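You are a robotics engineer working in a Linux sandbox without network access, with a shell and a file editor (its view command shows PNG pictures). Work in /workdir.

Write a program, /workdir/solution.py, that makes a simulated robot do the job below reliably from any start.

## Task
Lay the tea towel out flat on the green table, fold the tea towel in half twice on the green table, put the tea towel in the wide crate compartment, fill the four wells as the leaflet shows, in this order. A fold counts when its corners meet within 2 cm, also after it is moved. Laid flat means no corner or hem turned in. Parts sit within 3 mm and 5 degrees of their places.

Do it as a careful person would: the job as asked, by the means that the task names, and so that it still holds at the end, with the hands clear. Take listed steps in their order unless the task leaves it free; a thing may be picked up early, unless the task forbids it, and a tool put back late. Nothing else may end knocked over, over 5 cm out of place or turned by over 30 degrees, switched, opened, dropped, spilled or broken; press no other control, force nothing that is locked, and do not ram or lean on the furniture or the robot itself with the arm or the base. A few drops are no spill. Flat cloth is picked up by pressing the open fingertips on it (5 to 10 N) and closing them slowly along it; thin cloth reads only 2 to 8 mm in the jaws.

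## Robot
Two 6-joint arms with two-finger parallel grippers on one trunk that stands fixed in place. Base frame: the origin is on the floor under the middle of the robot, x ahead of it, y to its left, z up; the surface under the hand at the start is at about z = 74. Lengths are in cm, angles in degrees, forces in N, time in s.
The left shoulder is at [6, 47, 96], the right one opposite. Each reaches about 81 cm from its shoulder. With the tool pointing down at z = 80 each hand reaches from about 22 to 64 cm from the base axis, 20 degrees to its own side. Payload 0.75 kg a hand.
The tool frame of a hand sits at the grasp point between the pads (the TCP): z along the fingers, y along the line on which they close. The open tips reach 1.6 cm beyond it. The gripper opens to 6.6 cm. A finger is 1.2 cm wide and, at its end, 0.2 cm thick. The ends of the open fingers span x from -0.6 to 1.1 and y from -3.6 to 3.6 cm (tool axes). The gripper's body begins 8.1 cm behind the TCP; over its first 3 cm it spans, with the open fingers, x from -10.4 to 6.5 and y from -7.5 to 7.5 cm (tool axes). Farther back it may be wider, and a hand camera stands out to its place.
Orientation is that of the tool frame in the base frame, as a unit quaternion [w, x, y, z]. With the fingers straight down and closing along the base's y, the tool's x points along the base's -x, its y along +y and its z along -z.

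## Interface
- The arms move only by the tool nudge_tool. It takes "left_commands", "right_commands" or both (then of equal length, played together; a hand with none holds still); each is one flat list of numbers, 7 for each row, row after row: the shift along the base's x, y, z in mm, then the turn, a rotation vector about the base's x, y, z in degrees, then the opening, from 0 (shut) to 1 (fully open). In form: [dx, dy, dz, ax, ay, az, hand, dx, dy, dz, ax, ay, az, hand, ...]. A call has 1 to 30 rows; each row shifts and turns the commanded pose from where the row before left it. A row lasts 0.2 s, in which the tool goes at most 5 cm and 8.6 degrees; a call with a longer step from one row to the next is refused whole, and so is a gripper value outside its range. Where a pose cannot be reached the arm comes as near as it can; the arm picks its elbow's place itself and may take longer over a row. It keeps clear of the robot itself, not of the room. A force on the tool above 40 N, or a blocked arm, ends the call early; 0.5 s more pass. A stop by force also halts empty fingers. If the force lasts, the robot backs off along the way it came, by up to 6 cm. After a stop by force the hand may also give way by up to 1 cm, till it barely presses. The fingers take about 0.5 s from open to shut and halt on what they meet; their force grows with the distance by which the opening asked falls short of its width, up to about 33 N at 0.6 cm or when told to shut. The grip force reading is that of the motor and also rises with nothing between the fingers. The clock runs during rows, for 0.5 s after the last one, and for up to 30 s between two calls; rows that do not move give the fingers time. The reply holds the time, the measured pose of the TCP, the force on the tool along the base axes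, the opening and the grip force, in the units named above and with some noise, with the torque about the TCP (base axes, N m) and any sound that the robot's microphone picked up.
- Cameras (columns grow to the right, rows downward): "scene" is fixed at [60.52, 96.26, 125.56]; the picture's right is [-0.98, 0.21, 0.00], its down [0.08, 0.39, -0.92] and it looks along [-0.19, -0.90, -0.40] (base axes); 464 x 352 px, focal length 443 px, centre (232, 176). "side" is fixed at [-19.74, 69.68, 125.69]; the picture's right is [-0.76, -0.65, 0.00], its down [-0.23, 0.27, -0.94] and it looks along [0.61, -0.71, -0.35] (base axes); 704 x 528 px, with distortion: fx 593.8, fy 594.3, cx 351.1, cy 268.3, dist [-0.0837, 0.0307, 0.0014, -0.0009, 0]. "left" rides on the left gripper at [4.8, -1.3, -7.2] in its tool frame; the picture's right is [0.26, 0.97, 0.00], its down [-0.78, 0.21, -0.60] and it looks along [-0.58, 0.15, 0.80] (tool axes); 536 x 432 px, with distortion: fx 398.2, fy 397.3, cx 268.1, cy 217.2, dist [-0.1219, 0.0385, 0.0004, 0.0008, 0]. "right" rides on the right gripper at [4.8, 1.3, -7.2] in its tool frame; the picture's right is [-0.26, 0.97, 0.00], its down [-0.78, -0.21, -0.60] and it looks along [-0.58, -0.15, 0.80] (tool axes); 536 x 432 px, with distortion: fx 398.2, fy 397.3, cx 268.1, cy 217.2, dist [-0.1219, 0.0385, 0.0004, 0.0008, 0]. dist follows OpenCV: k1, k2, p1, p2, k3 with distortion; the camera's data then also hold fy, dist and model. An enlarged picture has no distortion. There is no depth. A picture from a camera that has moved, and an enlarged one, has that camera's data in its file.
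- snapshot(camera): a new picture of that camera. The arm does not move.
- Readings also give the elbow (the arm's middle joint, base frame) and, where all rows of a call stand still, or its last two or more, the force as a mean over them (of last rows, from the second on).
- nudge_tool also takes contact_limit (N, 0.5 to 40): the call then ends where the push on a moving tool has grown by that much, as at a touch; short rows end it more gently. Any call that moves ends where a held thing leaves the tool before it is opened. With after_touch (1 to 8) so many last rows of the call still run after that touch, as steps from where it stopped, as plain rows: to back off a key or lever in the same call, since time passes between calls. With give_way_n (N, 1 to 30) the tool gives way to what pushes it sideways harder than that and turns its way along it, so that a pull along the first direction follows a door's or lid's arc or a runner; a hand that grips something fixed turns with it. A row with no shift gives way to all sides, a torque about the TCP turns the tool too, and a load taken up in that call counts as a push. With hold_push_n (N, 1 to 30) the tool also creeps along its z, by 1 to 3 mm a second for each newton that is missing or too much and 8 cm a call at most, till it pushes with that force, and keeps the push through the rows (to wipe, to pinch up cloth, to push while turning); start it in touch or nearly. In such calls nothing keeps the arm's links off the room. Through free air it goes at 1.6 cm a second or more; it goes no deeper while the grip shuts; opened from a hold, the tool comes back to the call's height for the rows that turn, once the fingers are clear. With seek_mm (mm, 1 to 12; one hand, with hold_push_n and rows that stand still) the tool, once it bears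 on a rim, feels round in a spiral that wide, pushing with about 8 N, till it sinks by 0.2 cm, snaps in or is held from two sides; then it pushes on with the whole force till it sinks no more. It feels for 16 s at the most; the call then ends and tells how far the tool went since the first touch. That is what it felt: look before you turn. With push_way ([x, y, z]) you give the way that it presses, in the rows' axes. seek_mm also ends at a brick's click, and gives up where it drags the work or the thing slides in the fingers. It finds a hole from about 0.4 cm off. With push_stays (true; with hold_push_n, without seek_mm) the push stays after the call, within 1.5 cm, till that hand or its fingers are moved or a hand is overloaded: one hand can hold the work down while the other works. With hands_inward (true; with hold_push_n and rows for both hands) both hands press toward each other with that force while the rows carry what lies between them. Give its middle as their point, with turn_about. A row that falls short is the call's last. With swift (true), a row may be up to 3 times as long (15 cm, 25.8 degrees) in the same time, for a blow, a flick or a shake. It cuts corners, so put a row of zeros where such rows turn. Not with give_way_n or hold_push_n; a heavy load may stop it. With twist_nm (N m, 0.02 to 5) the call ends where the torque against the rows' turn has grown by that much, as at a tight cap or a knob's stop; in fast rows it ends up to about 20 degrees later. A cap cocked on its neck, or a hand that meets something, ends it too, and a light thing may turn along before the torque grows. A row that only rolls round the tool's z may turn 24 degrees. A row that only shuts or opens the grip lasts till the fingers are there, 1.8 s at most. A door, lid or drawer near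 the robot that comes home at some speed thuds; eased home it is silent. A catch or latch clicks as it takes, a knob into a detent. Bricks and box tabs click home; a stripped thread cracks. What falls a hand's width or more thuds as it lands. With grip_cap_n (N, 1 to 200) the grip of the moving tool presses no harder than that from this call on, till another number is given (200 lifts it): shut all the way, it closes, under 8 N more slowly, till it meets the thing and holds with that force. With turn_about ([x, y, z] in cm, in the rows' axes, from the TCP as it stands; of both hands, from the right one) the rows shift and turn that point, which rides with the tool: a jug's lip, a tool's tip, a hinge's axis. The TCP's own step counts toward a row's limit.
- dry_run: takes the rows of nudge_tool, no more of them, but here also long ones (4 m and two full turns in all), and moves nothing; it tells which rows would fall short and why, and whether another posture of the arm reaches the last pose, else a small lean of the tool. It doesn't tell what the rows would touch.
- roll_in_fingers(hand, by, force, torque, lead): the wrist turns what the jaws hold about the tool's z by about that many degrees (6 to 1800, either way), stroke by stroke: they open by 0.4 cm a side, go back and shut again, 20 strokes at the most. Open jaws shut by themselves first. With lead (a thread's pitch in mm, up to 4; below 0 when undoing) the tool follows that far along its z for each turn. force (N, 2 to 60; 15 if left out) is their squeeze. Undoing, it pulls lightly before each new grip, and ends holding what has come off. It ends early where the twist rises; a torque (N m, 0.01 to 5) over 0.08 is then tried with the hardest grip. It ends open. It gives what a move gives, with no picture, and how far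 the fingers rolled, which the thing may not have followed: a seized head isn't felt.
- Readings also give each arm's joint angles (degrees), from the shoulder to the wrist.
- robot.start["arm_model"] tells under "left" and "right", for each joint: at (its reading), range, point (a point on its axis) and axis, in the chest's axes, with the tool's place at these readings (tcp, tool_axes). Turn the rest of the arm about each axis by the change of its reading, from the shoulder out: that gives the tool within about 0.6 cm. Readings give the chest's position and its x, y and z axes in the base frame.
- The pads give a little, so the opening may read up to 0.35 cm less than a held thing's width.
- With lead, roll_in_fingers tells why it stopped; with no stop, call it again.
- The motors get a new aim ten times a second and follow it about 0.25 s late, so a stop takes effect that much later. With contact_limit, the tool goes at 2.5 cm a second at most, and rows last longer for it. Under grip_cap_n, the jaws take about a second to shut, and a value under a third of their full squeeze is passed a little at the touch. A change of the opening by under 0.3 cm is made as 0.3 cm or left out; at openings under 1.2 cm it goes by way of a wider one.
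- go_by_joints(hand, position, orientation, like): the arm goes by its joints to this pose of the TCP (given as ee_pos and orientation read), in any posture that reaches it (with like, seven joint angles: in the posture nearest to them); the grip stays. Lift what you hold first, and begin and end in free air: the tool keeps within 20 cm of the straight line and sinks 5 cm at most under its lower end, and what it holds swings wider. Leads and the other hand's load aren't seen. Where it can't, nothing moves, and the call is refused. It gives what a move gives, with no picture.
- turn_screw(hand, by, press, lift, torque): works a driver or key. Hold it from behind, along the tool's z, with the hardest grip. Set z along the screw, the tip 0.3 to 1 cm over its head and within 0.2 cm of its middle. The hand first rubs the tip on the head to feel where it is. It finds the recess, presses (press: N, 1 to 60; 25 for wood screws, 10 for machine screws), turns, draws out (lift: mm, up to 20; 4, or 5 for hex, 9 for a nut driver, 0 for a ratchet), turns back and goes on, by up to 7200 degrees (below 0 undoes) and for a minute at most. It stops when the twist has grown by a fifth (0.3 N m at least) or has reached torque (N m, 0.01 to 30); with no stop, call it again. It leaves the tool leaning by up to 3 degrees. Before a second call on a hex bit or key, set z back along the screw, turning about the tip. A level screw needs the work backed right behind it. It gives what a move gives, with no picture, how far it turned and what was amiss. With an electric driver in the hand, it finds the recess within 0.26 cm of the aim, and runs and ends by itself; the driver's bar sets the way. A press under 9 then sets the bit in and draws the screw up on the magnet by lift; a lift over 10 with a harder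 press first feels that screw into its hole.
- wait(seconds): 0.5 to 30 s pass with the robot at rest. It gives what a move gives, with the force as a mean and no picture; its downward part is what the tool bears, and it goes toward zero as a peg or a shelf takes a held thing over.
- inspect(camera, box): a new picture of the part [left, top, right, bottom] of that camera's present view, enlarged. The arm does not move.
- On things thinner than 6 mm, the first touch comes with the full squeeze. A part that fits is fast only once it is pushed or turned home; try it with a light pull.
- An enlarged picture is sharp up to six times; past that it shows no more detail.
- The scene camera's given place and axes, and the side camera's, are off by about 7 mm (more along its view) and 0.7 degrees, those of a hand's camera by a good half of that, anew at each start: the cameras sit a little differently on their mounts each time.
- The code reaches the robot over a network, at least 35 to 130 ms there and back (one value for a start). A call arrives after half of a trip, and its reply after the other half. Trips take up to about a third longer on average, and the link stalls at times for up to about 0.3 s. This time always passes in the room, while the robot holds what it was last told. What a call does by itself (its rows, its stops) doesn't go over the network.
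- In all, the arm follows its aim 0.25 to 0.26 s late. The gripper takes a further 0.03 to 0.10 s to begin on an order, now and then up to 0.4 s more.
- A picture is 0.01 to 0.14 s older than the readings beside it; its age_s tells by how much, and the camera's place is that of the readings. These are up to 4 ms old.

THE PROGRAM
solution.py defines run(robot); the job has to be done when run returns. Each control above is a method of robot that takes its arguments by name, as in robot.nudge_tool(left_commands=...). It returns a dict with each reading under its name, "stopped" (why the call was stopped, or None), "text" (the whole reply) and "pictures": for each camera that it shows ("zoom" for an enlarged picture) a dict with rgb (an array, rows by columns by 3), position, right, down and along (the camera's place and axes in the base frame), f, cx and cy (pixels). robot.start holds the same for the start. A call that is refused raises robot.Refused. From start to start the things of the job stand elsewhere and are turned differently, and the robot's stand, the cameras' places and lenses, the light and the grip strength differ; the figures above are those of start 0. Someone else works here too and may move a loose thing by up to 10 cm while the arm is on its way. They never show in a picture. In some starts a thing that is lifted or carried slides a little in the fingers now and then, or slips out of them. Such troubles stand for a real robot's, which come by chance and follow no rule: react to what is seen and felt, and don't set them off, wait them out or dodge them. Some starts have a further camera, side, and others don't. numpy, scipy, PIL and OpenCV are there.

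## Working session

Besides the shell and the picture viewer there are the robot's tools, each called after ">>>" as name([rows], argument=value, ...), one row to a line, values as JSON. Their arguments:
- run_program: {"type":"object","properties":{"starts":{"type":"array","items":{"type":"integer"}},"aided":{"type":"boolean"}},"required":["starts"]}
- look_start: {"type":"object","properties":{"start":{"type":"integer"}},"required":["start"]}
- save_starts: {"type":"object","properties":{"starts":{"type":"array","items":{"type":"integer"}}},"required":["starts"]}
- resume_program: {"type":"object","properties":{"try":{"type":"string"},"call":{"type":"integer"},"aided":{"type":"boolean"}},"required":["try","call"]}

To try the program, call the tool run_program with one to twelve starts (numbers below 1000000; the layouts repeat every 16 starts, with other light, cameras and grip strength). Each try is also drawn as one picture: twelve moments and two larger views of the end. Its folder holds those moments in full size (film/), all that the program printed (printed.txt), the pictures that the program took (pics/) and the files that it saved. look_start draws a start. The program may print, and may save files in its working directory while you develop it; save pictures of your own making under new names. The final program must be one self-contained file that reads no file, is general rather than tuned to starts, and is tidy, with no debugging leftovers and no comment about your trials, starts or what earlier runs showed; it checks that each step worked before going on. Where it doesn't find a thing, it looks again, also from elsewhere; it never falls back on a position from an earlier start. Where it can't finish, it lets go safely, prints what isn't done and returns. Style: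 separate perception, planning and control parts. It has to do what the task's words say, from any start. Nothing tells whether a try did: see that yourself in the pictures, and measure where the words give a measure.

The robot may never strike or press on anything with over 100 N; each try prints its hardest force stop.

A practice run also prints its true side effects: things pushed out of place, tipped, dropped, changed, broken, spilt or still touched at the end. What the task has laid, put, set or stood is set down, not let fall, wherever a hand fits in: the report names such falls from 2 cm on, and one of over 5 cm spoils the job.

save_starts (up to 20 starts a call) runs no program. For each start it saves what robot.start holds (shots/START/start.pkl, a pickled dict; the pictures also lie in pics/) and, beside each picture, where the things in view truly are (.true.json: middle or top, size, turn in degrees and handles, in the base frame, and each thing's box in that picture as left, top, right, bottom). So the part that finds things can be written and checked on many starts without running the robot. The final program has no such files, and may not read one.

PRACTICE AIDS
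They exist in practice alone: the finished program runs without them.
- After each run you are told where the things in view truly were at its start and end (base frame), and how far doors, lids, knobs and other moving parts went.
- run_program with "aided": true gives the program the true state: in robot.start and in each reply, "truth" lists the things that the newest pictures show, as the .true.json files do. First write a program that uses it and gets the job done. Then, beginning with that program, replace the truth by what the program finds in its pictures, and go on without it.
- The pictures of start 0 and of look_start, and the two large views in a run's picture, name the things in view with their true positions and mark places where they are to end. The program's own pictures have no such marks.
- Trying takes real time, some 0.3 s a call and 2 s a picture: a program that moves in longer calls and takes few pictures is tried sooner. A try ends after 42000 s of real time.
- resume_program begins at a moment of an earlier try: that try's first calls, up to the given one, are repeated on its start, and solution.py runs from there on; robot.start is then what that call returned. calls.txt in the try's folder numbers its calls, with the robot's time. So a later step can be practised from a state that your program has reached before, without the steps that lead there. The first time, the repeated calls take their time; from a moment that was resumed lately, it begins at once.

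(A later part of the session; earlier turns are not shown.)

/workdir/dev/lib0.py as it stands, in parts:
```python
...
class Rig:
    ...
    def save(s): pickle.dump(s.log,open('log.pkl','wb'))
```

```bash
cd /workdir; cat > dev/tools.py <<'EOF'
import pickle,json,glob,numpy as np,cv2
from PIL import Image
from scipy.spatial.transform import Rotation as Rot
def truth(s):
    seen={}
    for f in sorted(glob.glob(f'/workdir/shots/{s%16}/pics/*.true.json')):
        for t in json.load(open(f))['things']: seen[t['name']]=t
    return seen
def start(s): return pickle.load(open(f'/workdir/shots/{s}/start.pkl','rb'))
def camR(p): return np.array([p['right'],p['down'],p['along']]).T
def proj(p,X,R=None,c=None):
    R=camR(p) if R is None else R; c=p['position'] if c is None else c
    Y=(np.asarray(X,float)-c)@R; x=Y[...,0]/Y[...,2]; y=Y[...,1]/Y[...,2]
    k1,k2,p1,p2,k3=p.get('dist',[0]*5); r2=x*x+y*y; k=1+k1*r2+k2*r2*r2
    return np.stack([p['f']*(x*k+2*p1*x*y+p2*(r2+2*x*x))+p['cx'],p.get('fy',p['f'])*(y*k+p1*(r2+2*y*y)+2*p2*x*y)+p['cy']],-1)
def shape(t):
    a,b,h=np.array(t['size'])/2; n=t['name']
    th=np.linspace(0,2*np.pi,48)
    if n=='candle tin': P=[(a*np.cos(u),a*np.sin(u),z) for u in th for z in(-h,h)]
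    elif 'bottle' in n: P=[(r*np.cos(u),r*np.sin(u),z) for u in th for r,z in((a,-h),(a,1.0),(1.0,h))]
    else: P=[(x,y,z) for x in(-a,a) for y in(-b,b) for z in(-h,h)]
    return Rot.from_euler('z',t['yaw'],degrees=True).apply(P)+t['centre']
def sheet(ims,cols,out,scale=1):
    ims=[np.asarray(Image.open(i).convert('RGB')) if isinstance(i,str) else i for i in ims]
    ims=[np.dstack([i]*3) if i.ndim==2 else i for i in ims]
    if scale!=1: ims=[cv2.resize(i,None,fx=scale,fy=scale,interpolation=cv2.INTER_AREA if scale<1 else cv2.INTER_CUBIC) for i in ims]
    h=max(i.shape[0] for i in ims); w=max(i.shape[1] for i in ims)
    W=np.zeros((h*((len(ims)+cols-1)//cols),w*cols,3),np.uint8)
    for k,i in enumerate(ims): W[(k//cols)*h:(k//cols)*h+i.shape[0],(k%cols)*w:(k%cols)*w+i.shape[1]]=i
    Image.fromarray(W).save('/workdir/view/'+out)
EOF
cat > dev/c0.py <<'EOF'
from tools import *
from scipy.optimize import least_squares
np.set_printoptions(precision=2,suppress=True,linewidth=200)
for s in range(16):
    st=start(s); p=st['pictures']['left']
    T=[t for t in json.load(open(f'/workdir/shots/{s}/pics/000_left.true.json'))['things'] if 'box' in t and t['name'] in('candle tin','wax melt bar','blue matchbox','small oil bottle')]
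    def res(x):
        R=Rot.from_rotvec(np.radians(x[:3])).as_matrix()@camR(p); r=[]
        for t in T:
            u=proj(p,shape(t),R,p['position']+x[3:]); r+=list(np.r_[u.min(0),u.max(0)]-t['box'])
        return np.r_[r,x[3:]/1.0]
    if len(T)<2: continue
    o=least_squares(res,np.zeros(6),loss='cauchy',f_scale=10); o=least_squares(res,o.x,loss='cauchy',f_scale=1.5)
    print(s,len(T),o.x,o.fun[:-3].round(0))
EOF
cd dev; python3 c0.py
```

```text
0 4 [-1.93  2.99  1.45  0.09  0.22  0.23] [-0. -0. -1.  1.  0. -1.  0.  0.  1. -1. 28.  0. -0.  0. -0.  0.]
1 4 [-0.32 -0.56  3.08 -0.12 -1.24  0.38] [-5. -1.  1.  2.  1. -1. -0.  0. -1.  0. -0. -0.  1.  1. -0. -0.]
2 4 [ 0.98 -0.9   0.56  0.    0.05  0.23] [ 0.  0.  0.  1.  0. -1. -0.  0. -2.  0.  0. 11.  0. -9. -1. -0.]
3 4 [1.21 2.02 1.94 0.23 0.28 0.7 ] [ -1.  -3.  48.   7.  -0.  -1.  -0.   0.  -0.   0.   0.   0. -25. -37.   3.   0.]
4 2 [-0.29  0.6  -0.71  0.14  1.74  0.56] [-0. -0. -0. -0.  1. -0. -0.  0.]
5 3 [-0.64 -3.55 -3.26 -0.46 -0.27 -0.13] [-49. -33.  -0.  15.   0.  -0.  -0.   0.   2.   0.  -0.  -1.]
7 4 [ 1.18  0.27  0.3   0.68 -0.36 -0.8 ] [ 0. -1.  0.  1. -0.  1.  1. -0. -0.  0. -1. -0.  1. -1. -1.  0.]
8 3 [ 0.56  2.46 -4.91  1.16  0.    0.59] [ 0.  0.  0.  0. -1. -0. -0.  0.  1. -1. 22.  5.]
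9 3 [-0.89 -1.37 -0.69  0.18  0.64  0.22] [ -1.  -1.   0.   0.   0.  -0.   2.  -0.  -0. -36.  68.   1.]
10 3 [ 2.44 -2.43 -0.89  0.71  0.1  -0.71] [-1. -0.  0. 25.  0.  0. -0. -0.  0.  0. -0. -0.]
11 4 [-4.8   2.22  4.19 -0.34 -0.23  0.91] [ -0.  -0.   0.   0.   0. -11.  40.   0.  -0.  -0.  -0.  -0.   0. -23.  86.   6.]
12 4 [-1.95 -0.58 -1.9  -0.21 -0.24  0.13] [-0. -0.  1.  0. -0. -0. 65.  7. -1. -0.  4. 11.  0.  0. -0. -0.]
13 4 [-0.02  6.47  2.91  2.99 -0.69  2.64] [  2.   0.   0.   0.  -1.  -1.  -0.  -6.  -3. -23.   1.   0. -18.   1.   0.  33.]
14 3 [ 0.3  -4.38  0.5  -0.56 -1.42 -0.76] [-0.  0.  0. -0.  0.  0. -1. -0. -0. -0.  1.  0.]
15 3 [ 0.96 -2.42 -0.68 -0.3  -1.87 -0.52] [ -0.   0.  -0.   0.  -1. -40.   0.  -1.   0.  -1.   1.   1.]
```

```bash
cd /workdir && cat > dev/lib0.py <<'EOF'
import time, pickle, math
import numpy as np, cv2
from scipy.spatial.transform import Rotation as Rot
np.set_printoptions(precision=2,suppress=True,linewidth=200)

def quat_R(q): return Rot.from_quat([q[1],q[2],q[3],q[0]]).as_matrix()
def unit(v):
    v=np.asarray(v,float); return v/np.linalg.norm(v)
DOWN=np.diag([-1.,1,-1])
def rz(a):
    c,s=math.cos(math.radians(a)),math.sin(math.radians(a)); return np.array([[c,-s,0],[s,c,0],[0,0,1]])
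def ry(a):
    c,s=math.cos(math.radians(a)),math.sin(math.radians(a)); return np.array([[c,0,s],[0,1,0],[-s,0,c]])
def rx(a):
    c,s=math.cos(math.radians(a)),math.sin(math.radians(a)); return np.array([[1,0,0],[0,c,-s],[0,s,c]])
def ori(yaw=0,pitch=0,roll=0):
    "pitch>0 leans the fingers forward (+x at yaw 0)"
    return rz(yaw)@ry(-pitch)@rx(roll)@DOWN
def rvec(R): return np.degrees(Rot.from_matrix(R).as_rotvec())
def vrot(v): return Rot.from_rotvec(np.radians(v)).as_matrix()
M_TOOL=np.array([[0,0,1.],[0,1,0],[-1,0,0]])
class Kin:
    def __init__(s,hand,start):
        m=start['arm_model'][hand]; P=np.array(m['point']); at=m['at']
        s.S=P[1]+[0,0,round(start['chest position'][2])]
        s.sign=np.array([-1,1,1,-1,1,-1.]) if hand=='left' else np.ones(6)
        u=P[3]-P[1]; s.L1=np.linalg.norm(u); s.off=math.degrees(math.acos(u[2]/s.L1))-at[1]
        s.L1=30.594; s.off=11.31
        s.L2=np.linalg.norm(P[5]-P[3]); s.L3=np.linalg.norm(np.array(m['tcp'])-P[5])
        s.L2=30.; s.L3=19.97
        r=np.array(m['range'])[[0,1,3,4,5,6]]; s.lo,s.hi=r[:,0],r[:,1]
    def frames(s,q):
        q=q*s.sign; A=rz(q[0]); E=s.S+A@ry(q[1]+s.off)@[0,0,s.L1]
        B=A@ry(q[1]+q[2]-90); W=E+B[:,0]*s.L2; C=B@rx(q[3]); D=C@ry(q[4]); F=D@rx(q[5])
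        return A,B,C,D,F,E,W
    def fk(s,q):
        A,B,C,D,F,E,W=s.frames(q); return W+F[:,0]*s.L3,F@M_TOOL
    def ik(s,p,R,margin=3):
        W=p-R[:,2]*s.L3-s.S; az=math.degrees(math.atan2(W[1],W[0])); r=math.hypot(W[0],W[1]); d=math.hypot(r,W[2])
        if d>s.L1+s.L2-0.1: return None
        a=math.degrees(math.acos((s.L1**2+d*d-s.L2**2)/(2*s.L1*d))); b=math.degrees(math.acos((s.L1**2+s.L2**2-d*d)/(2*s.L1*s.L2)))
        up=math.degrees(math.atan2(r,W[2]))-a; q2=up-s.off; q3=180-b+s.off
        N=(rz(az)@ry(q2+q3-90)).T@R@M_TOOL.T
        q5=math.degrees(math.acos(np.clip(N[0,0],-1,1))); q4=math.degrees(math.atan2(N[1,0],-N[2,0])); q6=math.degrees(math.atan2(N[0,1],N[0,2]))
        q=np.array([az,q2,q3,q4,q5,q6])*s.sign
        return q if (q>s.lo+margin).all() and (q<s.hi-margin).all() else None

class Rig:
    def __init__(s,robot):
        s.robot=robot; s.r=robot.start; s.log=[('start',{},robot.start,None)]
        s.cmd={h:[np.array(s.r[h+'_ee_pos'],float),quat_R(s.r[h+'_orientation'])] for h in('left','right')}
        s.open={h:min(1,s.r[h+'_opening']/6.59) for h in s.cmd}
        s.kin={h:Kin(h,robot.start if 'arm_model' in robot.start else pickle.load(open('/workdir/shots/0/start.pkl','rb'))) for h in s.cmd}
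    def pos(s,h): return np.array(s.r[h+'_ee_pos'])
    def R(s,h): return quat_R(s.r[h+'_orientation'])
    def call(s,name,**kw):
        t=time.time()
        r=getattr(s.robot,name)(**kw)
        r['real']=time.time()-t
        s.log.append((name,kw,r,{h:[c.copy() for c in s.cmd[h]] for h in s.cmd}))
        if 'left_ee_pos' in r: s.r=r
        return r
    def move(s,left=None,right=None,step=4.,turn=7.5,grip={},hold=0,joint=False,**kw):
        tg={h:(np.array(t[0],float),t[1]) for h,t in(('left',left),('right',right)) if t is not None}
        def at(h,u):
            p,R=tg[h]; p0,R0=s.cmd[h]
            if joint:
                k=s.kin[h]; return k.fk((1-u)*k.ik(p0,R0,-9)+u*k.ik(p,R,-9))
            return p0+(p-p0)*u,vrot(rvec(R@R0.T)*u)@R0
        for n in range(1,400):
            rows={}
            for h in tg:
                P=[s.cmd[h]]+[at(h,(i+1)/n) for i in range(n)]
                rows[h]=np.array([np.r_[(b[0]-a[0])*10,rvec(b[1]@a[1].T),grip.get(h,s.open[h])] for a,b in zip(P,P[1:])])
            if all(np.linalg.norm(r[:,:3],axis=1).max()<=step*10 and np.linalg.norm(r[:,3:6],axis=1).max()<=turn for r in rows.values()): break
        for h in tg:
            s.open[h]=grip.get(h,s.open[h]); rows[h]=np.vstack([rows[h]]+[[0]*6+[s.open[h]]]*hold); s.cmd[h]=list(tg[h])
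        for i in range(0,n+hold,30):
            r=s.call('nudge_tool',**{h+'_commands':rows[h][i:i+30].ravel().tolist() for h in rows},**kw)
            odd=[k+': '+str(r[k]) for k in r if 'reach' in k]
            if r['stopped'] or odd:
                print('stopped',r['stopped'],odd)
                for h in tg: s.cmd[h]=[s.pos(h),s.R(h)]
                break
        for h in tg:
            print('t=%.1f (%.0fs)'%(r['t'],r['real']),h[0],'cmd',tg[h][0].round(1),'err',(s.pos(h)-tg[h][0]).round(2),'rot',rvec(s.R(h)@tg[h][1].T).round(1),'F',r[h+'_force'],'op',r[h+'_opening'],r[h+'_finger_force'])
        return r
    def snap(s,c): return s.call('snapshot',camera=c)
    def save(s): pickle.dump(s.log,open('log.pkl','wb'))
CAM_POS={'left':np.array([4.8,-1.3,-7.2]),'right':np.array([4.8,1.3,-7.2])}
CAM_AXIS={'left':unit([-0.58,0.15,0.8]),'right':unit([-0.58,-0.15,0.8])}
def aim(h,R,target,dist,up=0.18):
    d=unit(CAM_AXIS[h]+up*np.array([0.8,0,0.6]))
    return np.array(target)-R@(d*dist+CAM_POS[h]),R
EOF
cat > dev/e2.py <<'EOF'
def run(robot):
    g=Rig(robot); rng=np.random.default_rng(1)
    T={t['name']:t for t in robot.start['truth']}
    cy=T['wide crate compartment']['top'][1]-3.5; cx=T['wide crate compartment']['top'][0]
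    items=[t['centre'] for n,t in T.items() if n in('candle tin','wax melt bar','blue matchbox','small oil bottle')]
    def sample(h,k):
        while True:
            if h=='right':
                tgt=[cx,cy-2,76]+rng.normal(size=3)*[3,3,0] if k%4!=3 else [cx+4,cy+22,76]
                R=ori(rng.uniform(-50,70),rng.uniform(-25,25),rng.uniform(-18,18)); d=rng.uniform(30,48)
            else:
                tgt=np.mean(items,0)+rng.normal(size=3)*[3,3,0] if k%2 else T['tea towel']['centre']
                R=ori(rng.uniform(-70,30),rng.uniform(-25,25),rng.uniform(-18,18)); d=rng.uniform(30,48)
            p,R=aim(h,R,tgt,d)
            q=g.kin[h].ik(p,R,6)
            if q is None or p[2]<94 or p[0]<24 or q[4]<25 or q[2]<35: continue
            if h=='right' and (p[0]>46 or p[1]>-16): continue
            if h=='left' and p[1]<16: continue
            return p,R
    g.move(left=([32,22,106],ori(-20,0)),right=([34,cy,104],ori(0,38)),joint=True)
    g.snap('right'); g.call('inspect',camera='right',box=[100,60,400,330])
    for k in range(20):
        g.move(left=sample('left',k),right=sample('right',k),joint=True,hold=1)
        g.snap('right'); g.snap('left')
    g.save()
EOF
cat dev/lib0.py dev/e2.py > solution.py; cd dev; python3 -c "
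from lib0 import *
from tools import *
for s in (0,3,6,8):
    st=start(s)
    for h in('left','right'):
        k=Kin(h,st); q=np.array(st['arm_model'][h]['at'])[[0,1,3,4,5,6]]; p,R=k.fk(q)
        print(p-st[h+'_ee_pos'],rvec(R@quat_R(st[h+'_orientation']).T),k.ik(p,R)-q)
"
```

```text
[ 0.01 -0.05 -0.01] [-0.05  0.08 -0.06] [ 0.  0.  0. -0. -0. -0.]
[0.02 0.03 0.  ] [-0.03  0.03  0.  ] [ 0.  0.  0. -0. -0.  0.]
[ 0.03 -0.05 -0.02] [0.04 0.06 0.  ] [ 0.  0.  0. -0.  0. -0.]
[ 0.01  0.02 -0.01] [ 0.04  0.08 -0.03] [ 0. -0. -0.  0.  0.  0.]
[0.04 0.02 0.01] [-0.02  0.06 -0.07] [ 0. -0.  0.  0. -0.  0.]
[0.03 0.01 0.02] [0.04 0.04 0.01] [ 0.  0. -0.  0. -0.  0.]
[ 0.01 -0.02 -0.02] [ 0.03 -0.   -0.02] [ 0.  0.  0. -0.  0.  0.]
[0.04 0.   0.01] [0.   0.1  0.07] [-0.  0. -0. -0.  0. -0.]
```

>>> run_program(starts=[0,11,3], aided=true)

```text
start 0: the program ran to its end; ended at 61 s after 63 calls; force stops 0; side effects: none; picture: runs/004_start0/film.png
truly, at the start (base frame, cm): tea towel middle [50.5, -1.8, 75.9], its own corners [[42.8, 6.0, 74.1], [51.4, 5.0, 74.1], [61.1, 6.0, 74.1], [52.5, -19.1, 74.2]], 28% lying open; green table top [54.9, -14.0, 74.0], turned 90.0 degrees; wide crate compartment top [42.0, -40.5, 74.5], turned -90.0 degrees; candle tin middle [71.5, 28.7, 76.8], turned -127.0 degrees; wax melt bar middle [50.0, 11.7, 77.7], turned -149.0 degrees; blue matchbox middle [51.9, 35.8, 76.8], turned 110.0 degrees; small oil bottle middle [39.9, 23.8, 77.8], turned 53.0 degrees; gift crate middle [42.0, -44.0, 75.8], turned -90.0 degrees
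truly, at the end (base frame, cm): tea towel middle [50.5, -1.8, 75.9], its own corners [[42.8, 6.0, 74.1], [51.4, 5.0, 74.1], [61.1, 6.0, 74.1], [52.5, -19.1, 74.2]], 28% lying open; green table top [54.9, -14.0, 74.0], turned 90.0 degrees; wide crate compartment top [42.0, -40.5, 74.5], turned -90.0 degrees; candle tin middle [71.5, 28.7, 76.8], turned -127.0 degrees; wax melt bar middle [50.0, 11.7, 77.7], turned -149.0 degrees; blue matchbox middle [51.9, 35.8, 76.8], turned 110.0 degrees; small oil bottle middle [39.9, 23.8, 77.8], turned 53.0 degrees; gift crate middle [42.0, -44.0, 75.8], turned -90.0 degrees
p 6.59 0.0
t=33.4 (7s) l cmd [ 46.8  24.7 103.2] err [-0.25 -0.41  0.05] rot [-1.   1.2 -0.7] F [-10.8, 5.4, -5.4] op 6.59 0.1
t=33.4 (7s) r cmd [ 38.1 -34.2 107. ] err [ 0.2   0.24 -0.34] rot [-0.   0.9  0.1] F [5.2, 2.3, -1.3] op 6.59 0.1
t=37.0 (8s) l cmd [47.  16.4 95.5] err [-0.15 -0.11  0.43] rot [-0.3  1.4 -0.2] F [2.2, -1.8, 2.5] op 6.59 0.0
t=37.0 (8s) r cmd [ 24.9 -60.5 100.3] err [0.06 0.15 0.57] rot [1.7 0.9 0.5] F [4.4, -4.9, 1.4] op 6.59 0.1
t=40.3 (9s) l cmd [37.5 25.4 95.6] err [ 0.05  0.1  -0.2 ] rot [-0.3  1.2 -0.1] F [6.2, -4.8, -0.2] op 6.59 0.1
t=40.3 (9s) r cmd [ 26.9 -33.9  98.1] err [-0.1  -0.24  0.27] rot [ 0.7  0.3 -0.1] F [3.0, 0.2, 1.7] op 6.59 0.1
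t=43.1 (7s) l cmd [ 37.9  18.5 102.7] err [-0.46 -0.11 -0.12] rot [-0.5  1.3 -0.5] F [-7.0, 3.3, -2.5] op 6.59 0.1
t=43.1 (7s) r cmd [ 33.9 -54.7 103.9] err [-0.28  0.2   0.25] rot [ 1.4  1.7 -0.6] F [-6.3, 3.0, -4.4] op 6.59 0.0
t=45.8 (7s) l cmd [ 48.7  36.2 111.9] err [ 0.2  -0.11  0.06] rot [-1.   1.7  0.3] F [-15.0, 1.8, -9.0] op 6.59 0.1
t=45.8 (7s) r cmd [ 40.8 -37.7 104.7] err [-0.07  0.03  0.09] rot [1.  0.6 0.1] F [-8.1, -3.8, -3.7] op 6.59 0.1
t=48.2 (4s) l cmd [ 47.1  17.2 102.7] err [ 0.17 -0.18  0.38] rot [-0.6  1.4  0.4] F [1.7, -1.4, 3.7] op 6.59 0.0
t=48.2 (4s) r cmd [ 32.5 -40.9  97.8] err [-0.03  0.03  0.45] rot [0.5 0.1 0.5] F [6.0, 1.3, 1.4] op 6.59 0.0
t=51.1 (6s) l cmd [47.2 26.8 98.7] err [-0.01 -0.16 -0.77] rot [-0.5  1.9 -0.5] F [13.0, -6.7, 1.0] op 6.59 0.1
t=51.1 (6s) r cmd [ 38.4 -35.  107.8] err [-0.2  -0.18  0.08] rot [ 0.6  1.3 -0.8] F [-7.7, -2.4, -4.7] op 6.59 0.0
t=53.2 (4s) l cmd [ 45.2  16.9 104.5] err [ 0.3   0.16 -0.15] rot [-0.2  1.9  0.7] F [-7.3, 5.0, -2.5] op 6.59 0.1
t=53.2 (4s) r cmd [ 34.8 -49.8 101. ] err [0.16 0.16 0.23] rot [ 1.3  1.7 -0.4] F [7.0, -0.2, 1.2] op 6.59 0.1
t=56.3 (7s) l cmd [ 29.3  26.9 105.2] err [ 0.14 -0.13  0.55] rot [-0.6  0.9 -0.3] F [5.4, -3.4, 2.2] op 6.59 0.2
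t=56.3 (7s) r cmd [ 44.1 -32.2 103.9] err [ 0.03 -0.28 -0.03] rot [ 0.4  0.3 -0.2] F [-11.7, -4.2, -4.4] op 6.59 0.0
t=58.4 (5s) l cmd [ 36.6  20.3 103.5] err [-0.08  0.19 -0.03] rot [-0.2  1.5 -0.3] F [-7.9, 3.7, -3.2] op 6.59 0.1
t=58.4 (5s) r cmd [ 45.5 -37.8 102.3] err [ 0.13  0.25 -0.55] rot [0.2 0.6 0.2] F [11.3, 2.8, 1.1] op 6.59 0.1
t=60.9 (5s) l cmd [37.4 22.3 96.8] err [0.29 0.09 0.59] rot [-0.9  0.5 -0.3] F [1.9, -0.1, 1.8] op 6.59 0.1
t=60.9 (5s) r cmd [ 37.  -25.9 104.3] err [ 0.29 -0.12 -0.06] rot [ 0.2  0.9 -0.9] F [8.9, 3.8, 2.7] op 6.59 0.0

start 11: the program ran to its end; ended at 55 s after 63 calls; force stops 0; side effects: none; picture: runs/004_start11/film.png
truly, at the start (base frame, cm): tea towel middle [44.9, -1.6, 75.9], its own corners [[39.0, 8.2, 74.1], [46.6, 3.1, 74.1], [61.6, 2.0, 74.1], [45.6, -18.2, 74.2]], 28% lying open; green table top [54.9, -14.0, 74.0], turned 90.0 degrees; wide crate compartment top [42.0, -40.5, 74.5], turned -90.0 degrees; candle tin middle [68.4, 16.6, 76.8], turned 47.0 degrees; wax melt bar middle [49.0, 26.2, 77.7], turned -43.0 degrees; blue matchbox middle [38.3, 23.4, 76.8], turned 172.0 degrees; small oil bottle middle [23.5, 27.4, 77.8], turned 97.0 degrees
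truly, at the end (base frame, cm): tea towel middle [44.9, -1.6, 75.9], its own corners [[39.0, 8.2, 74.1], [46.6, 3.1, 74.1], [61.6, 2.0, 74.1], [45.6, -18.2, 74.2]], 28% lying open; green table top [54.9, -14.0, 74.0], turned 90.0 degrees; wide crate compartment top [42.0, -40.5, 74.5], turned -90.0 degrees; candle tin middle [68.4, 16.6, 76.8], turned 47.0 degrees; wax melt bar middle [49.0, 26.2, 77.7], turned -43.0 degrees; blue matchbox middle [38.3, 23.4, 76.8], turned 172.0 degrees; small oil bottle middle [23.5, 27.4, 77.8], turned 97.0 degrees; gift crate middle [42.0, -44.0, 75.8], turned -90.0 degrees; leaflet middle [75.6, -38.3, 87.3], turned -88.0 degrees
] rot [1.3 1.4 0.3] F [4.6, -4.8, 1.8] op 6.6 0.0
t=29.2 (10s) l cmd [ 39.4  35.7 103.5] err [-0.34 -0.06  0.38] rot [-1.4  1.7  0.1] F [-7.0, 0.8, -3.0] op 6.6 0.0
t=29.2 (10s) r cmd [ 41.8 -37.8  96.2] err [-0.32 -0.22  0.13] rot [0.9 0.1 0.2] F [-8.4, -3.6, -2.5] op 6.6 0.1
t=31.1 (5s) l cmd [38.1 19.7 97.8] err [0.07 0.19 0.76] rot [-0.5  1.4  0.2] F [1.3, -0.6, 2.8] op 6.6 0.0
t=31.1 (5s) r cmd [ 31.9 -27.6 107.4] err [0.37 0.1  0.07] rot [-0.6 -0.1  0.1] F [6.0, 5.9, 2.9] op 6.6 0.0
t=33.4 (5s) l cmd [ 37.6  27.7 102.8] err [-0.19 -0.05 -0.35] rot [-0.7  2.1 -0.2] F [0.0, 0.5, -4.0] op 6.6 0.1
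t=33.4 (5s) r cmd [ 36.3 -22.8 110. ] err [-0.15  0.05 -0.03] rot [-0.3  0.5 -0.5] F [-7.5, -5.4, -6.5] op 6.6 0.0
t=35.7 (6s) l cmd [36.1 17.  95.4] err [0.11 0.28 0.73] rot [-0.6  1.3  0.3] F [1.6, -0.7, 3.0] op 6.6 0.0
t=35.7 (6s) r cmd [ 40.5 -37.9 106.5] err [0.12 0.2  0.47] rot [ 1.3  0.3 -0.4] F [1.0, 0.3, 2.3] op 6.6 0.0
t=38.2 (6s) l cmd [ 38.3  23.1 103.2] err [-0.12  0.2   0.25] rot [-0.8  1.1  0.2] F [-6.3, 5.6, -3.3] op 6.6 0.1
t=38.2 (6s) r cmd [ 38.1 -34.2 107. ] err [ 0.23  0.19 -0.36] rot [0.2 0.6 0.3] F [6.4, 2.3, 0.2] op 6.6 0.0
t=41.5 (9s) l cmd [41.4 16.6 95.5] err [-0.18 -0.04  0.54] rot [-0.2  1.3 -0.4] F [0.9, -0.6, 2.1] op 6.6 0.1
t=41.5 (9s) r cmd [ 24.9 -60.5 100.3] err [0.04 0.03 0.39] rot [1.6 1.2 0.2] F [4.4, -3.9, 2.4] op 6.6 0.1
t=44.6 (6s) l cmd [29.  23.8 95.6] err [0.02 0.07 0.33] rot [-0.4  0.4 -0.4] F [4.8, -5.8, 0.6] op 6.6 0.1
t=44.6 (6s) r cmd [ 26.9 -33.9  98.1] err [-0.01 -0.18  0.38] rot [0.6 0.3 0.2] F [5.4, -0.1, 2.4] op 6.6 0.0
t=47.1 (6s) l cmd [ 32.3  18.7 102.7] err [-0.3   0.12  0.2 ] rot [-0.4  1.2 -0.1] F [-5.8, 2.5, -2.8] op 6.6 0.0
t=47.1 (6s) r cmd [ 33.9 -54.7 103.9] err [-0.35  0.29  0.17] rot [ 1.2  1.5 -0.3] F [-6.8, 3.0, -3.7] op 6.6 0.0
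t=49.6 (6s) l cmd [ 40.1  34.6 111.9] err [-0.11 -0.15  0.34] rot [-1.2  1.7  0.1] F [-8.8, 1.0, -4.8] op 6.6 0.1
t=49.6 (6s) r cmd [ 40.8 -37.7 104.7] err [-0.19 -0.18 -0.01] rot [ 1.2  0.6 -0.1] F [-9.2, -3.6, -4.4] op 6.6 0.2
t=51.7 (4s) l cmd [ 41.5  17.4 102.7] err [-0.11  0.23  0.15] rot [-0.2  2.   0.5] F [-6.2, 3.1, -1.6] op 6.6 0.0
t=51.7 (4s) r cmd [ 32.5 -40.9  97.8] err [-0.02  0.08  0.28] rot [0.6 0.3 0.5] F [6.6, 2.7, 1.6] op 6.6 0.1
t=54.4 (8s) l cmd [38.6 25.2 98.7] err [ 0.17  0.1  -0.13] rot [-0.6  1.7  0.4] F [9.0, -4.6, 0.5] op 6.6 0.1
t=54.4 (8s) r cmd [ 38.4 -35.  107.8] err [-0.15 -0.16  0.01] rot [ 0.8  1.3 -0.4] F [-8.2, -1.6, -4.5] op 6.6 0.0

start 3: the program ran to its end; ended at 63 s after 63 calls; force stops 0; side effects: none; picture: runs/004_start3/film.png
truly, at the start (base frame, cm): tea towel middle [43.0, 4.9, 75.8], its own corners [[34.0, 12.2, 74.1], [42.1, 11.3, 74.1], [55.5, 14.3, 74.1], [46.7, -12.0, 74.1]], 29% lying open; green table top [55.0, -4.0, 74.0], turned 90.0 degrees; wide crate compartment top [42.0, -30.5, 74.5], turned -90.0 degrees; candle tin middle [43.8, 35.1, 76.8], turned 0.0 degrees; wax melt bar middle [58.6, 25.3, 77.7], turned -157.0 degrees; blue matchbox middle [29.1, 26.2, 76.8], turned 148.0 degrees; small oil bottle middle [48.1, 42.6, 77.8], turned -111.0 degrees; gift crate middle [42.0, -34.0, 75.8], turned -90.0 degrees
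truly, at the end (base frame, cm): tea towel middle [43.0, 4.9, 75.8], its own corners [[34.0, 12.2, 74.1], [42.1, 11.3, 74.1], [55.5, 14.3, 74.1], [46.7, -12.0, 74.1]], 29% lying open; green table top [55.0, -4.0, 74.0], turned 90.0 degrees; wide crate compartment top [42.0, -30.5, 74.5], turned -90.0 degrees; candle tin middle [43.8, 35.1, 76.8], turned 0.0 degrees; wax melt bar middle [58.6, 25.3, 77.7], turned -157.0 degrees; blue matchbox middle [29.1, 26.2, 76.8], turned 148.0 degrees; small oil bottle middle [48.1, 42.6, 77.8], turned -111.0 degrees; gift crate middle [42.0, -34.0, 75.8], turned -90.0 degrees
0.4 -0.2] F [-6.0, -5.4, -3.9] op 6.6 0.2
t=32.2 (10s) l cmd [ 36.4  21.8 104.8] err [0.09 0.15 0.11] rot [-0.2  0.   0.1] F [-6.6, 7.5, -4.0] op 6.6 0.1
t=32.2 (10s) r cmd [ 29.5 -33.6  95.1] err [-0.09 -0.05  0.51] rot [ 0.8 -0.1 -0.5] F [5.1, 2.6, 1.4] op 6.6 0.0
t=35.5 (6s) l cmd [32.6 17.5 98.4] err [ 0.21  0.09 -0.34] rot [0.4 1.5 0.5] F [6.7, -5.9, -0.5] op 6.6 0.1
t=35.5 (6s) r cmd [ 34.9 -24.7  97.5] err [-0.16 -0.35  0.15] rot [-0.1 -0.2  0.1] F [-4.3, -5.8, -2.7] op 6.6 0.1
t=39.0 (9s) l cmd [35.9 29.8 97.9] err [-0.14 -0.24 -0.07] rot [ 0.   0.  -0.4] F [6.8, -3.4, 0.6] op 6.6 0.1
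t=39.0 (9s) r cmd [ 31.6 -22.9 100.1] err [-0.15  0.26  0.12] rot [0.6 1.4 0.2] F [3.6, 5.9, 1.1] op 6.6 0.0
t=42.0 (8s) l cmd [ 29.4  20.7 101.1] err [ 0.22  0.11 -0.09] rot [-0.1  1.5  0.6] F [5.7, -4.3, 1.2] op 6.6 0.0
t=42.0 (8s) r cmd [ 33.4 -34.   98.5] err [-0.01  0.21  0.32] rot [0.9 0.4 0.6] F [6.7, 3.2, 0.3] op 6.6 0.1
t=44.2 (6s) l cmd [ 36.1  40.6 100.7] err [-0.1  -0.16  0.17] rot [-0.7  1.4 -0.2] F [1.1, -1.0, -0.6] op 6.6 0.0
t=44.2 (6s) r cmd [ 39.1 -26.7  94.7] err [-0.3  -0.28  0.14] rot [0.2 0.  0.3] F [-6.1, -6.2, -0.5] op 6.6 0.0
t=48.3 (9s) l cmd [ 33.7  25.7 103.4] err [-0.11  0.34  0.08] rot [-0.4  1.8  0.6] F [-5.3, 3.2, -2.2] op 6.6 0.0
t=48.3 (9s) r cmd [ 28.3 -54.   96.2] err [0.05 0.31 0.61] rot [1.6 1.7 0.2] F [5.5, -1.8, 0.7] op 6.6 0.1
t=51.5 (8s) l cmd [25.2 30.8 95.6] err [-0.04  0.08  0.35] rot [-0.6  0.6 -0.2] F [4.4, -2.9, 0.5] op 6.6 0.1
t=51.5 (8s) r cmd [ 24.9 -22.7 103.7] err [ 0.14 -0.22  0.36] rot [0.3 1.4 0.3] F [-2.1, -5.6, -3.3] op 6.6 0.0
t=53.9 (6s) l cmd [36.5 19.7 97.9] err [-0.36  0.21  0.03] rot [-0.1  1.5  0. ] F [-5.6, 3.0, -2.1] op 6.6 0.0
t=53.9 (6s) r cmd [ 35.3 -24.8 106.7] err [-0.16  0.16  0.31] rot [ 0.8  0.6 -0.1] F [-7.2, -5.0, -4.9] op 6.6 0.1
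t=57.0 (7s) l cmd [ 29.5  27.5 100.8] err [ 0.25 -0.11  0.09] rot [-0.4  0.6 -0.2] F [5.6, -3.8, 0.4] op 6.6 0.0
t=57.0 (7s) r cmd [ 39.5 -29.5 101. ] err [-0.04  0.38 -0.07] rot [0.5 0.5 0.7] F [7.8, 5.6, 1.2] op 6.6 0.0
t=59.4 (5s) l cmd [ 31.7  18.  102.1] err [-0.37  0.21 -0.09] rot [-0.2  1.3  0. ] F [-6.3, 3.9, -2.4] op 6.6 0.2
t=59.4 (5s) r cmd [ 41.8 -27.8  96.2] err [-0.21  0.07  0.22] rot [ 0.1 -0.1  0.1] F [-8.9, -5.3, -2.1] op 6.6 0.0
t=62.8 (9s) l cmd [ 37.8  32.2 111.7] err [-0.09 -0.25  0.16] rot [-0.6  1.3  0.5] F [-7.8, 2.8, -5.4] op 6.6 0.1
t=62.8 (9s) r cmd [ 28.6 -28.1 101.2] err [0.15 0.01 0.4 ] rot [ 0.7  1.4 -0.6] F [4.5, 2.6, 2.9] op 6.6 0.1
```

```bash
cd /workdir; ls runs
```

```text
002_start0
003_start3
004_start0
004_start11
004_start3
```

```bash
cd /workdir/dev; ls ../runs/004_start0/pics | grep png | tr '\n' ' '; python3 -c "
from tools import *
import glob
f=sorted(glob.glob('../runs/004_start0/pics/*_right.png'))
z=[glob.glob(f'../runs/004_start{s}/pics/*zoom.png')[0] for s in (0,11,3)]
ims=[np.asarray(Image.open(i))[::-1,::-1].copy() for i in [f[1]]+z]
sheet(ims,2,'a.png',1.3)
sheet(f[2:14],4,'b.png',0.7)
"
```

```text
000_left.png 000_right.png 000_scene.png 000_side.png 002_right.png 003_zoom.png 006_right.png 007_left.png 009_right.png 010_left.png 013_right.png 014_left.png 016_right.png 017_left.png 020_right.png 021_left.png 023_right.png 024_left.png 027_right.png 028_left.png 030_right.png 031_left.png 034_right.png 035_left.png 037_right.png 038_left.png 041_right.png 042_left.png 044_right.png 045_left.png 048_right.png 049_left.png 051_right.png 052_left.png 055_right.png 056_left.png 058_right.png 059_left.png 062_right.png 063_left.png 065_right.png 066_left.png 069_right.png 070_left.png 072_right.png 073_left.png 
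```

View /workdir/view/a.png

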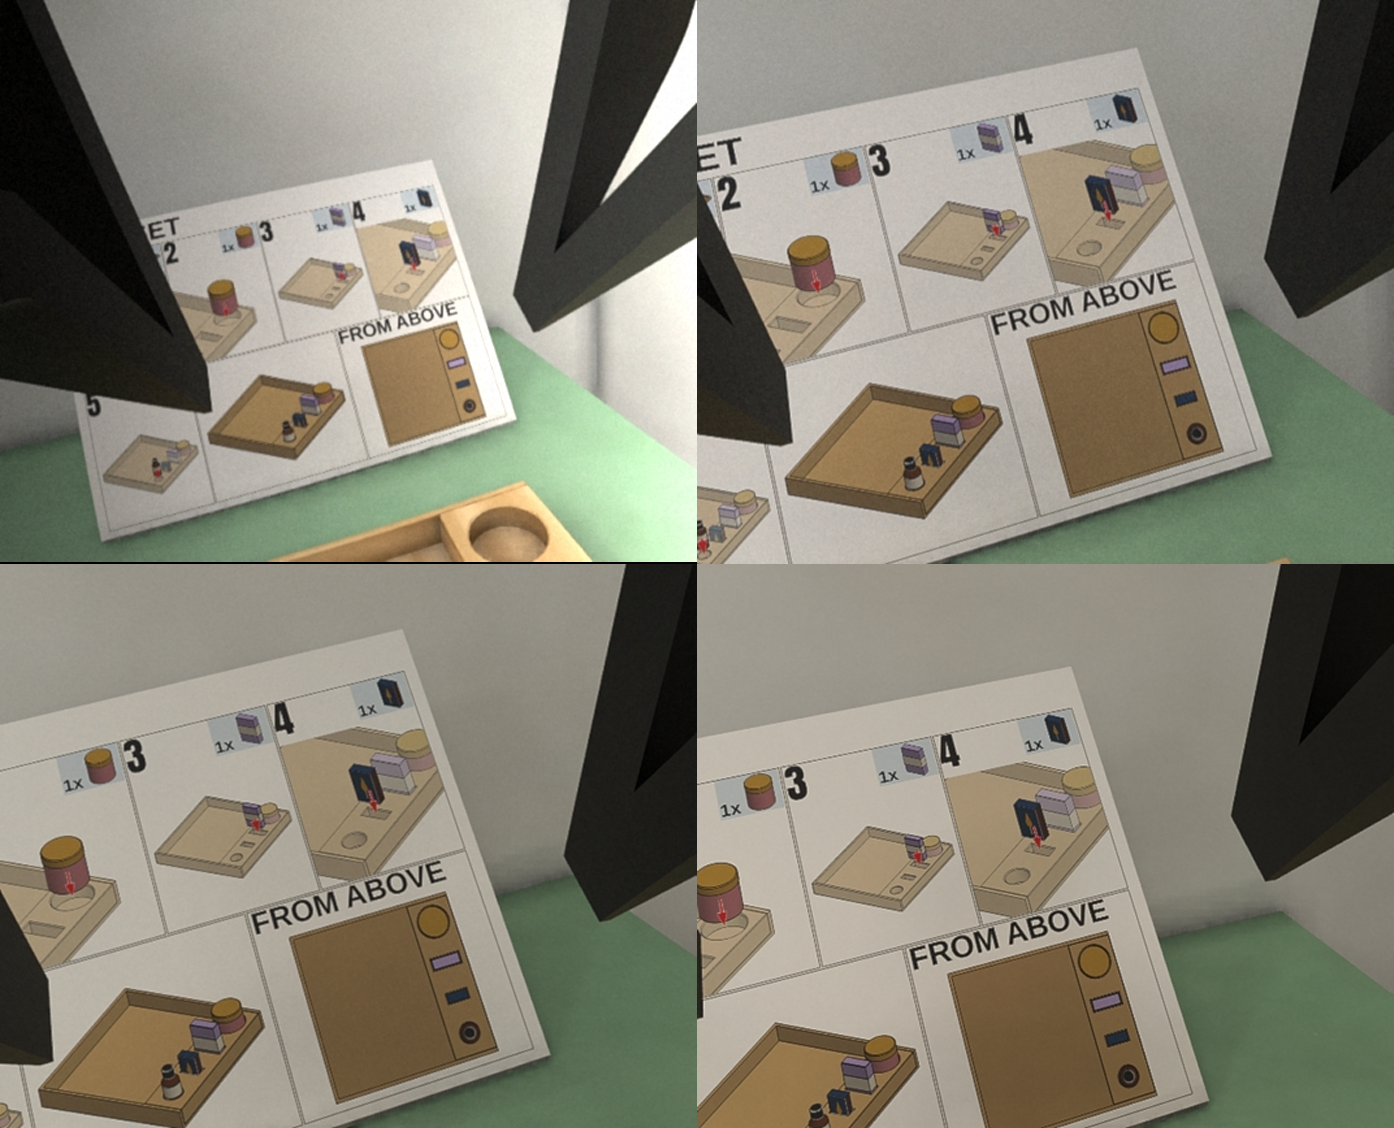

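View /workdir/view/b.png

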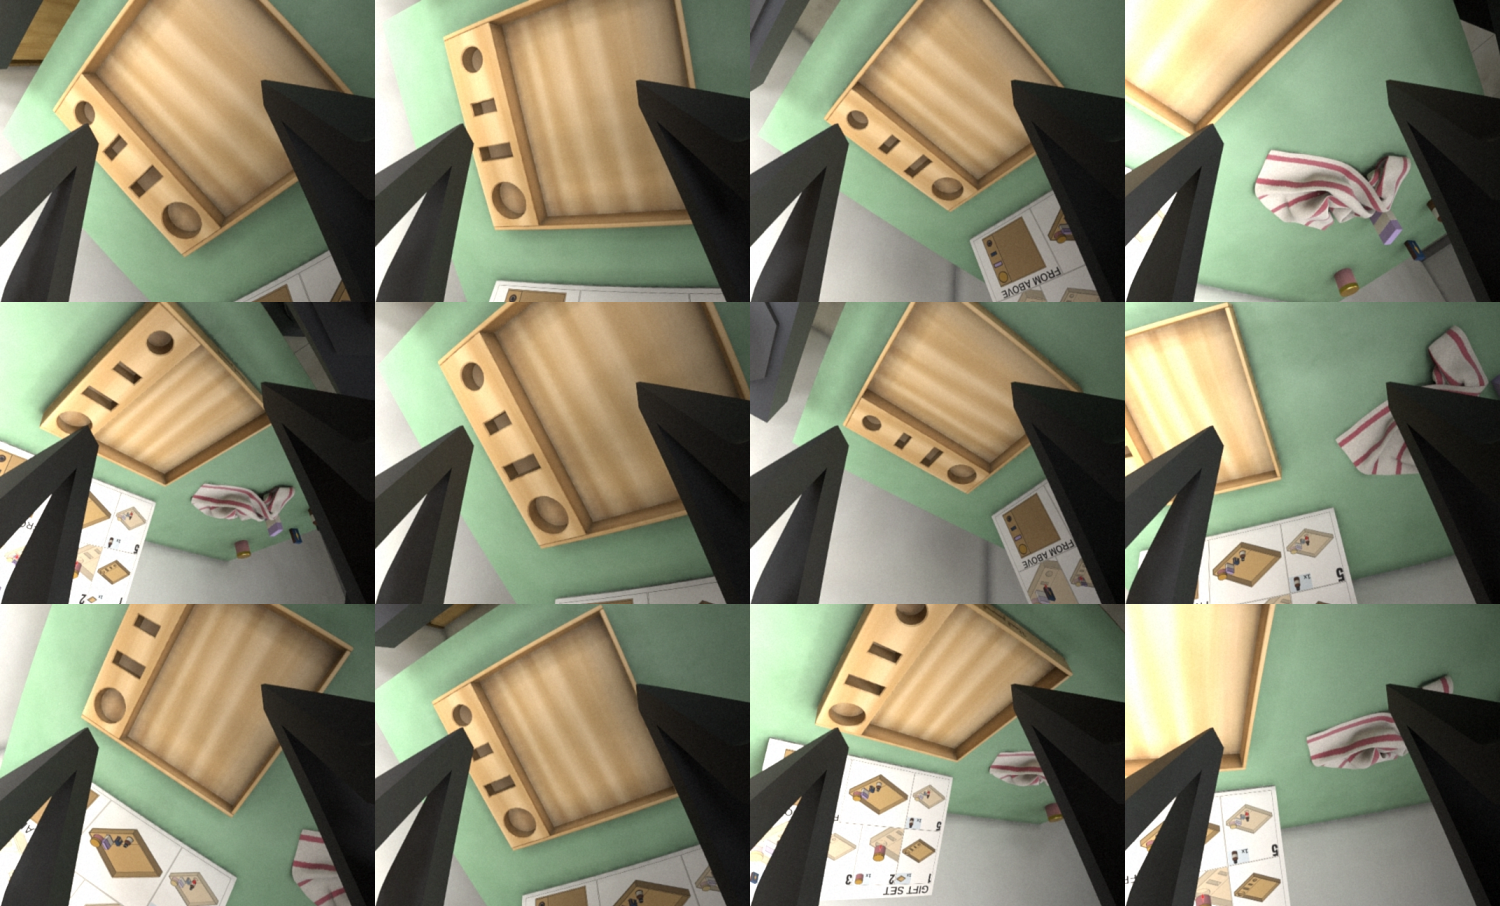

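```bash
cd /workdir/dev; cat > c1.py <<'EOF'
from tools import *
from lib0 import *
from scipy.optimize import least_squares
from scipy.ndimage import map_coordinates
import sys
def views(run,h):
    L=pickle.load(open(f'/workdir/runs/{run}/log.pkl','rb')); out=[]; last=None; prev=None
    for n,kw,r,c in L:
        if 'left_ee_pos' in r: prev=last; last=r; cmd=c
        if h in r.get('pictures',{}): out.append(dict(r['pictures'][h],read=last,prev=prev,cmd=cmd))
    return out
def masks(rgb):
    f=cv2.GaussianBlur(rgb.astype(np.float32),(0,0),0.8); R,G,B=f[...,0],f[...,1],f[...,2]; S=R+G+B+1
    green=((G-R)/S>0.025)&((G-B)/S>0.02)&(S>150)
    wood=((R-B)/S>0.06)&(R>=G-1)&(S>170)
    return green,wood
def hull_res(p,R,c,box,pts):
    u=proj(p,box,R,c); idx=cv2.convexHull(u.astype(np.float32),returnPoints=False).ravel()
    return idx
def undist(p,uv):
    K=np.array([[p['f'],0,p['cx']],[0,p.get('fy',p['f']),p['cy']],[0,0,1]])
    return cv2.undistortPointsIter(np.asarray(uv,np.float64).reshape(-1,1,2),K,np.array(p.get('dist',np.zeros(5)),float),None,None,(3,20,1e-8)).reshape(-1,2)
def silfit(p,C):
    g,w=masks(p['rgb']); 
    n,lab,st,_=cv2.connectedComponentsWithStats(cv2.morphologyEx(w.astype(np.uint8),cv2.MORPH_OPEN,np.ones((5,5))))
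    k=1+np.argmax(st[1:,4]); w=lab==k
    e=w&(cv2.dilate(g.astype(np.uint8),np.ones((5,5)))>0)&~(cv2.erode(w.astype(np.uint8),np.ones((3,3)))>0)
    uv=np.argwhere(e)[:,::-1]; xy=undist(p,uv)
    box=np.array([[x,y,z] for x in(-14,14) for y in(-14.4,14.4) for z in(0,3.6)])+C
    def res(x):
        R=vrot(x[:3])@camR(p); Y=(box-p['position']-x[3:])@R; u=Y[:,:2]/Y[:,2:]
        H=u[cv2.convexHull(u.astype(np.float32),returnPoints=False).ravel()]
        d=np.roll(H,-1,0)-H; nn=np.c_[d[:,1],-d[:,0]]/np.linalg.norm(d,axis=1)[:,None]
        return np.r_[((xy[:,None]-H)*nn).sum(-1).max(1)*400,x[3:]*2,x[:3]*.1]
    o=least_squares(res,np.zeros(6),loss='soft_l1',f_scale=3); o=least_squares(res,o.x,loss='cauchy',f_scale=1)
    return o.x,len(uv),np.median(abs(o.fun))
def rectify(p,R,c,z,x0,x1,y0,y1,res=0.05):
    X,Y=np.meshgrid(np.arange(x1,x0,-res),np.arange(y1,y0,-res),indexing='ij')
    u=proj(p,np.dstack([X,Y,np.full_like(X,z)]),R,c).astype(np.float32)
    return cv2.remap(p['rgb'],u[...,0],u[...,1],cv2.INTER_CUBIC)
if __name__=='__main__':
  ims=[]
  for s in (0,11,3):
    C=np.array([42,-34 if s==3 else -44,74.])
    for i,p in enumerate(views(f'004_start{s}','right')):
        if i==1: continue
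        x,n,m=silfit(p,C)
        if s==0: print(s,i,x,n,round(m,2))
        if s==11 and i in(2,3,4,7,8,11): ims.append(rectify(p,vrot(x[:3])@camR(p),p['position']+x[3:],77.6,27,57,-60,-48,0.04))
  sheet(ims,6,'a.png')
EOF
python3 c1.py
```

```text
0 0 [-1.73  0.12 -1.49 -0.14  0.66  0.5 ] 560 0.33
0 2 [-2.16  1.61 -1.13  0.61  0.74  0.39] 1104 0.38
0 3 [-2.11  0.85 -1.45  0.23  0.7   0.54] 911 0.32
0 4 [-1.65  0.79 -1.58  0.3   0.54  0.41] 1010 0.37
0 5 [11.36 -1.8  -2.66 -6.01 -3.02 -6.85] 458 0.43
0 6 [ 0.62  1.96 -1.04 -0.71  0.17  0.95] 1005 0.37
0 7 [-2.26  0.93 -1.38  0.33  0.89  0.4 ] 849 0.35
0 8 [-2.16  0.44 -1.77  0.5   0.85  0.23] 973 0.37
0 9 [-2.42  4.09 -1.77  2.44  1.22  1.55] 572 0.32
0 10 [-1.54 -0.23 -2.   -0.79  0.5   0.64] 1019 0.37
0 11 [-1.91  1.09 -1.27  0.2   0.58  0.64] 1098 0.36
0 12 [ 0.99  1.78 -0.73 -0.72  0.37  0.72] 845 0.36
0 13 [ 0.34  1.56 -0.71 -0.01 -0.08 -0.04] 321 0.29
0 14 [-1.31  1.64 -1.51 -0.51  0.51  1.12] 1066 0.38
0 15 [-1.58  0.69 -1.63 -0.18  0.54  0.64] 697 0.29
0 16 [-0.99  1.4  -1.32  0.05  0.49  0.68] 961 0.37
0 17 [ 24.43  -7.71  -5.68  -1.51  -8.47 -15.63] 504 0.54
0 18 [-1.05  1.13 -1.8  -0.69  0.31  0.75] 1050 0.39
0 19 [-2.25  0.99 -1.61  0.26  0.88  0.47] 816 0.32
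0 20 [-1.97  1.38 -1.34  0.44  0.76  0.46] 1014 0.38
0 21 [-1.25  0.8  -1.07 -0.    0.13 -0.01] 364 0.27
```

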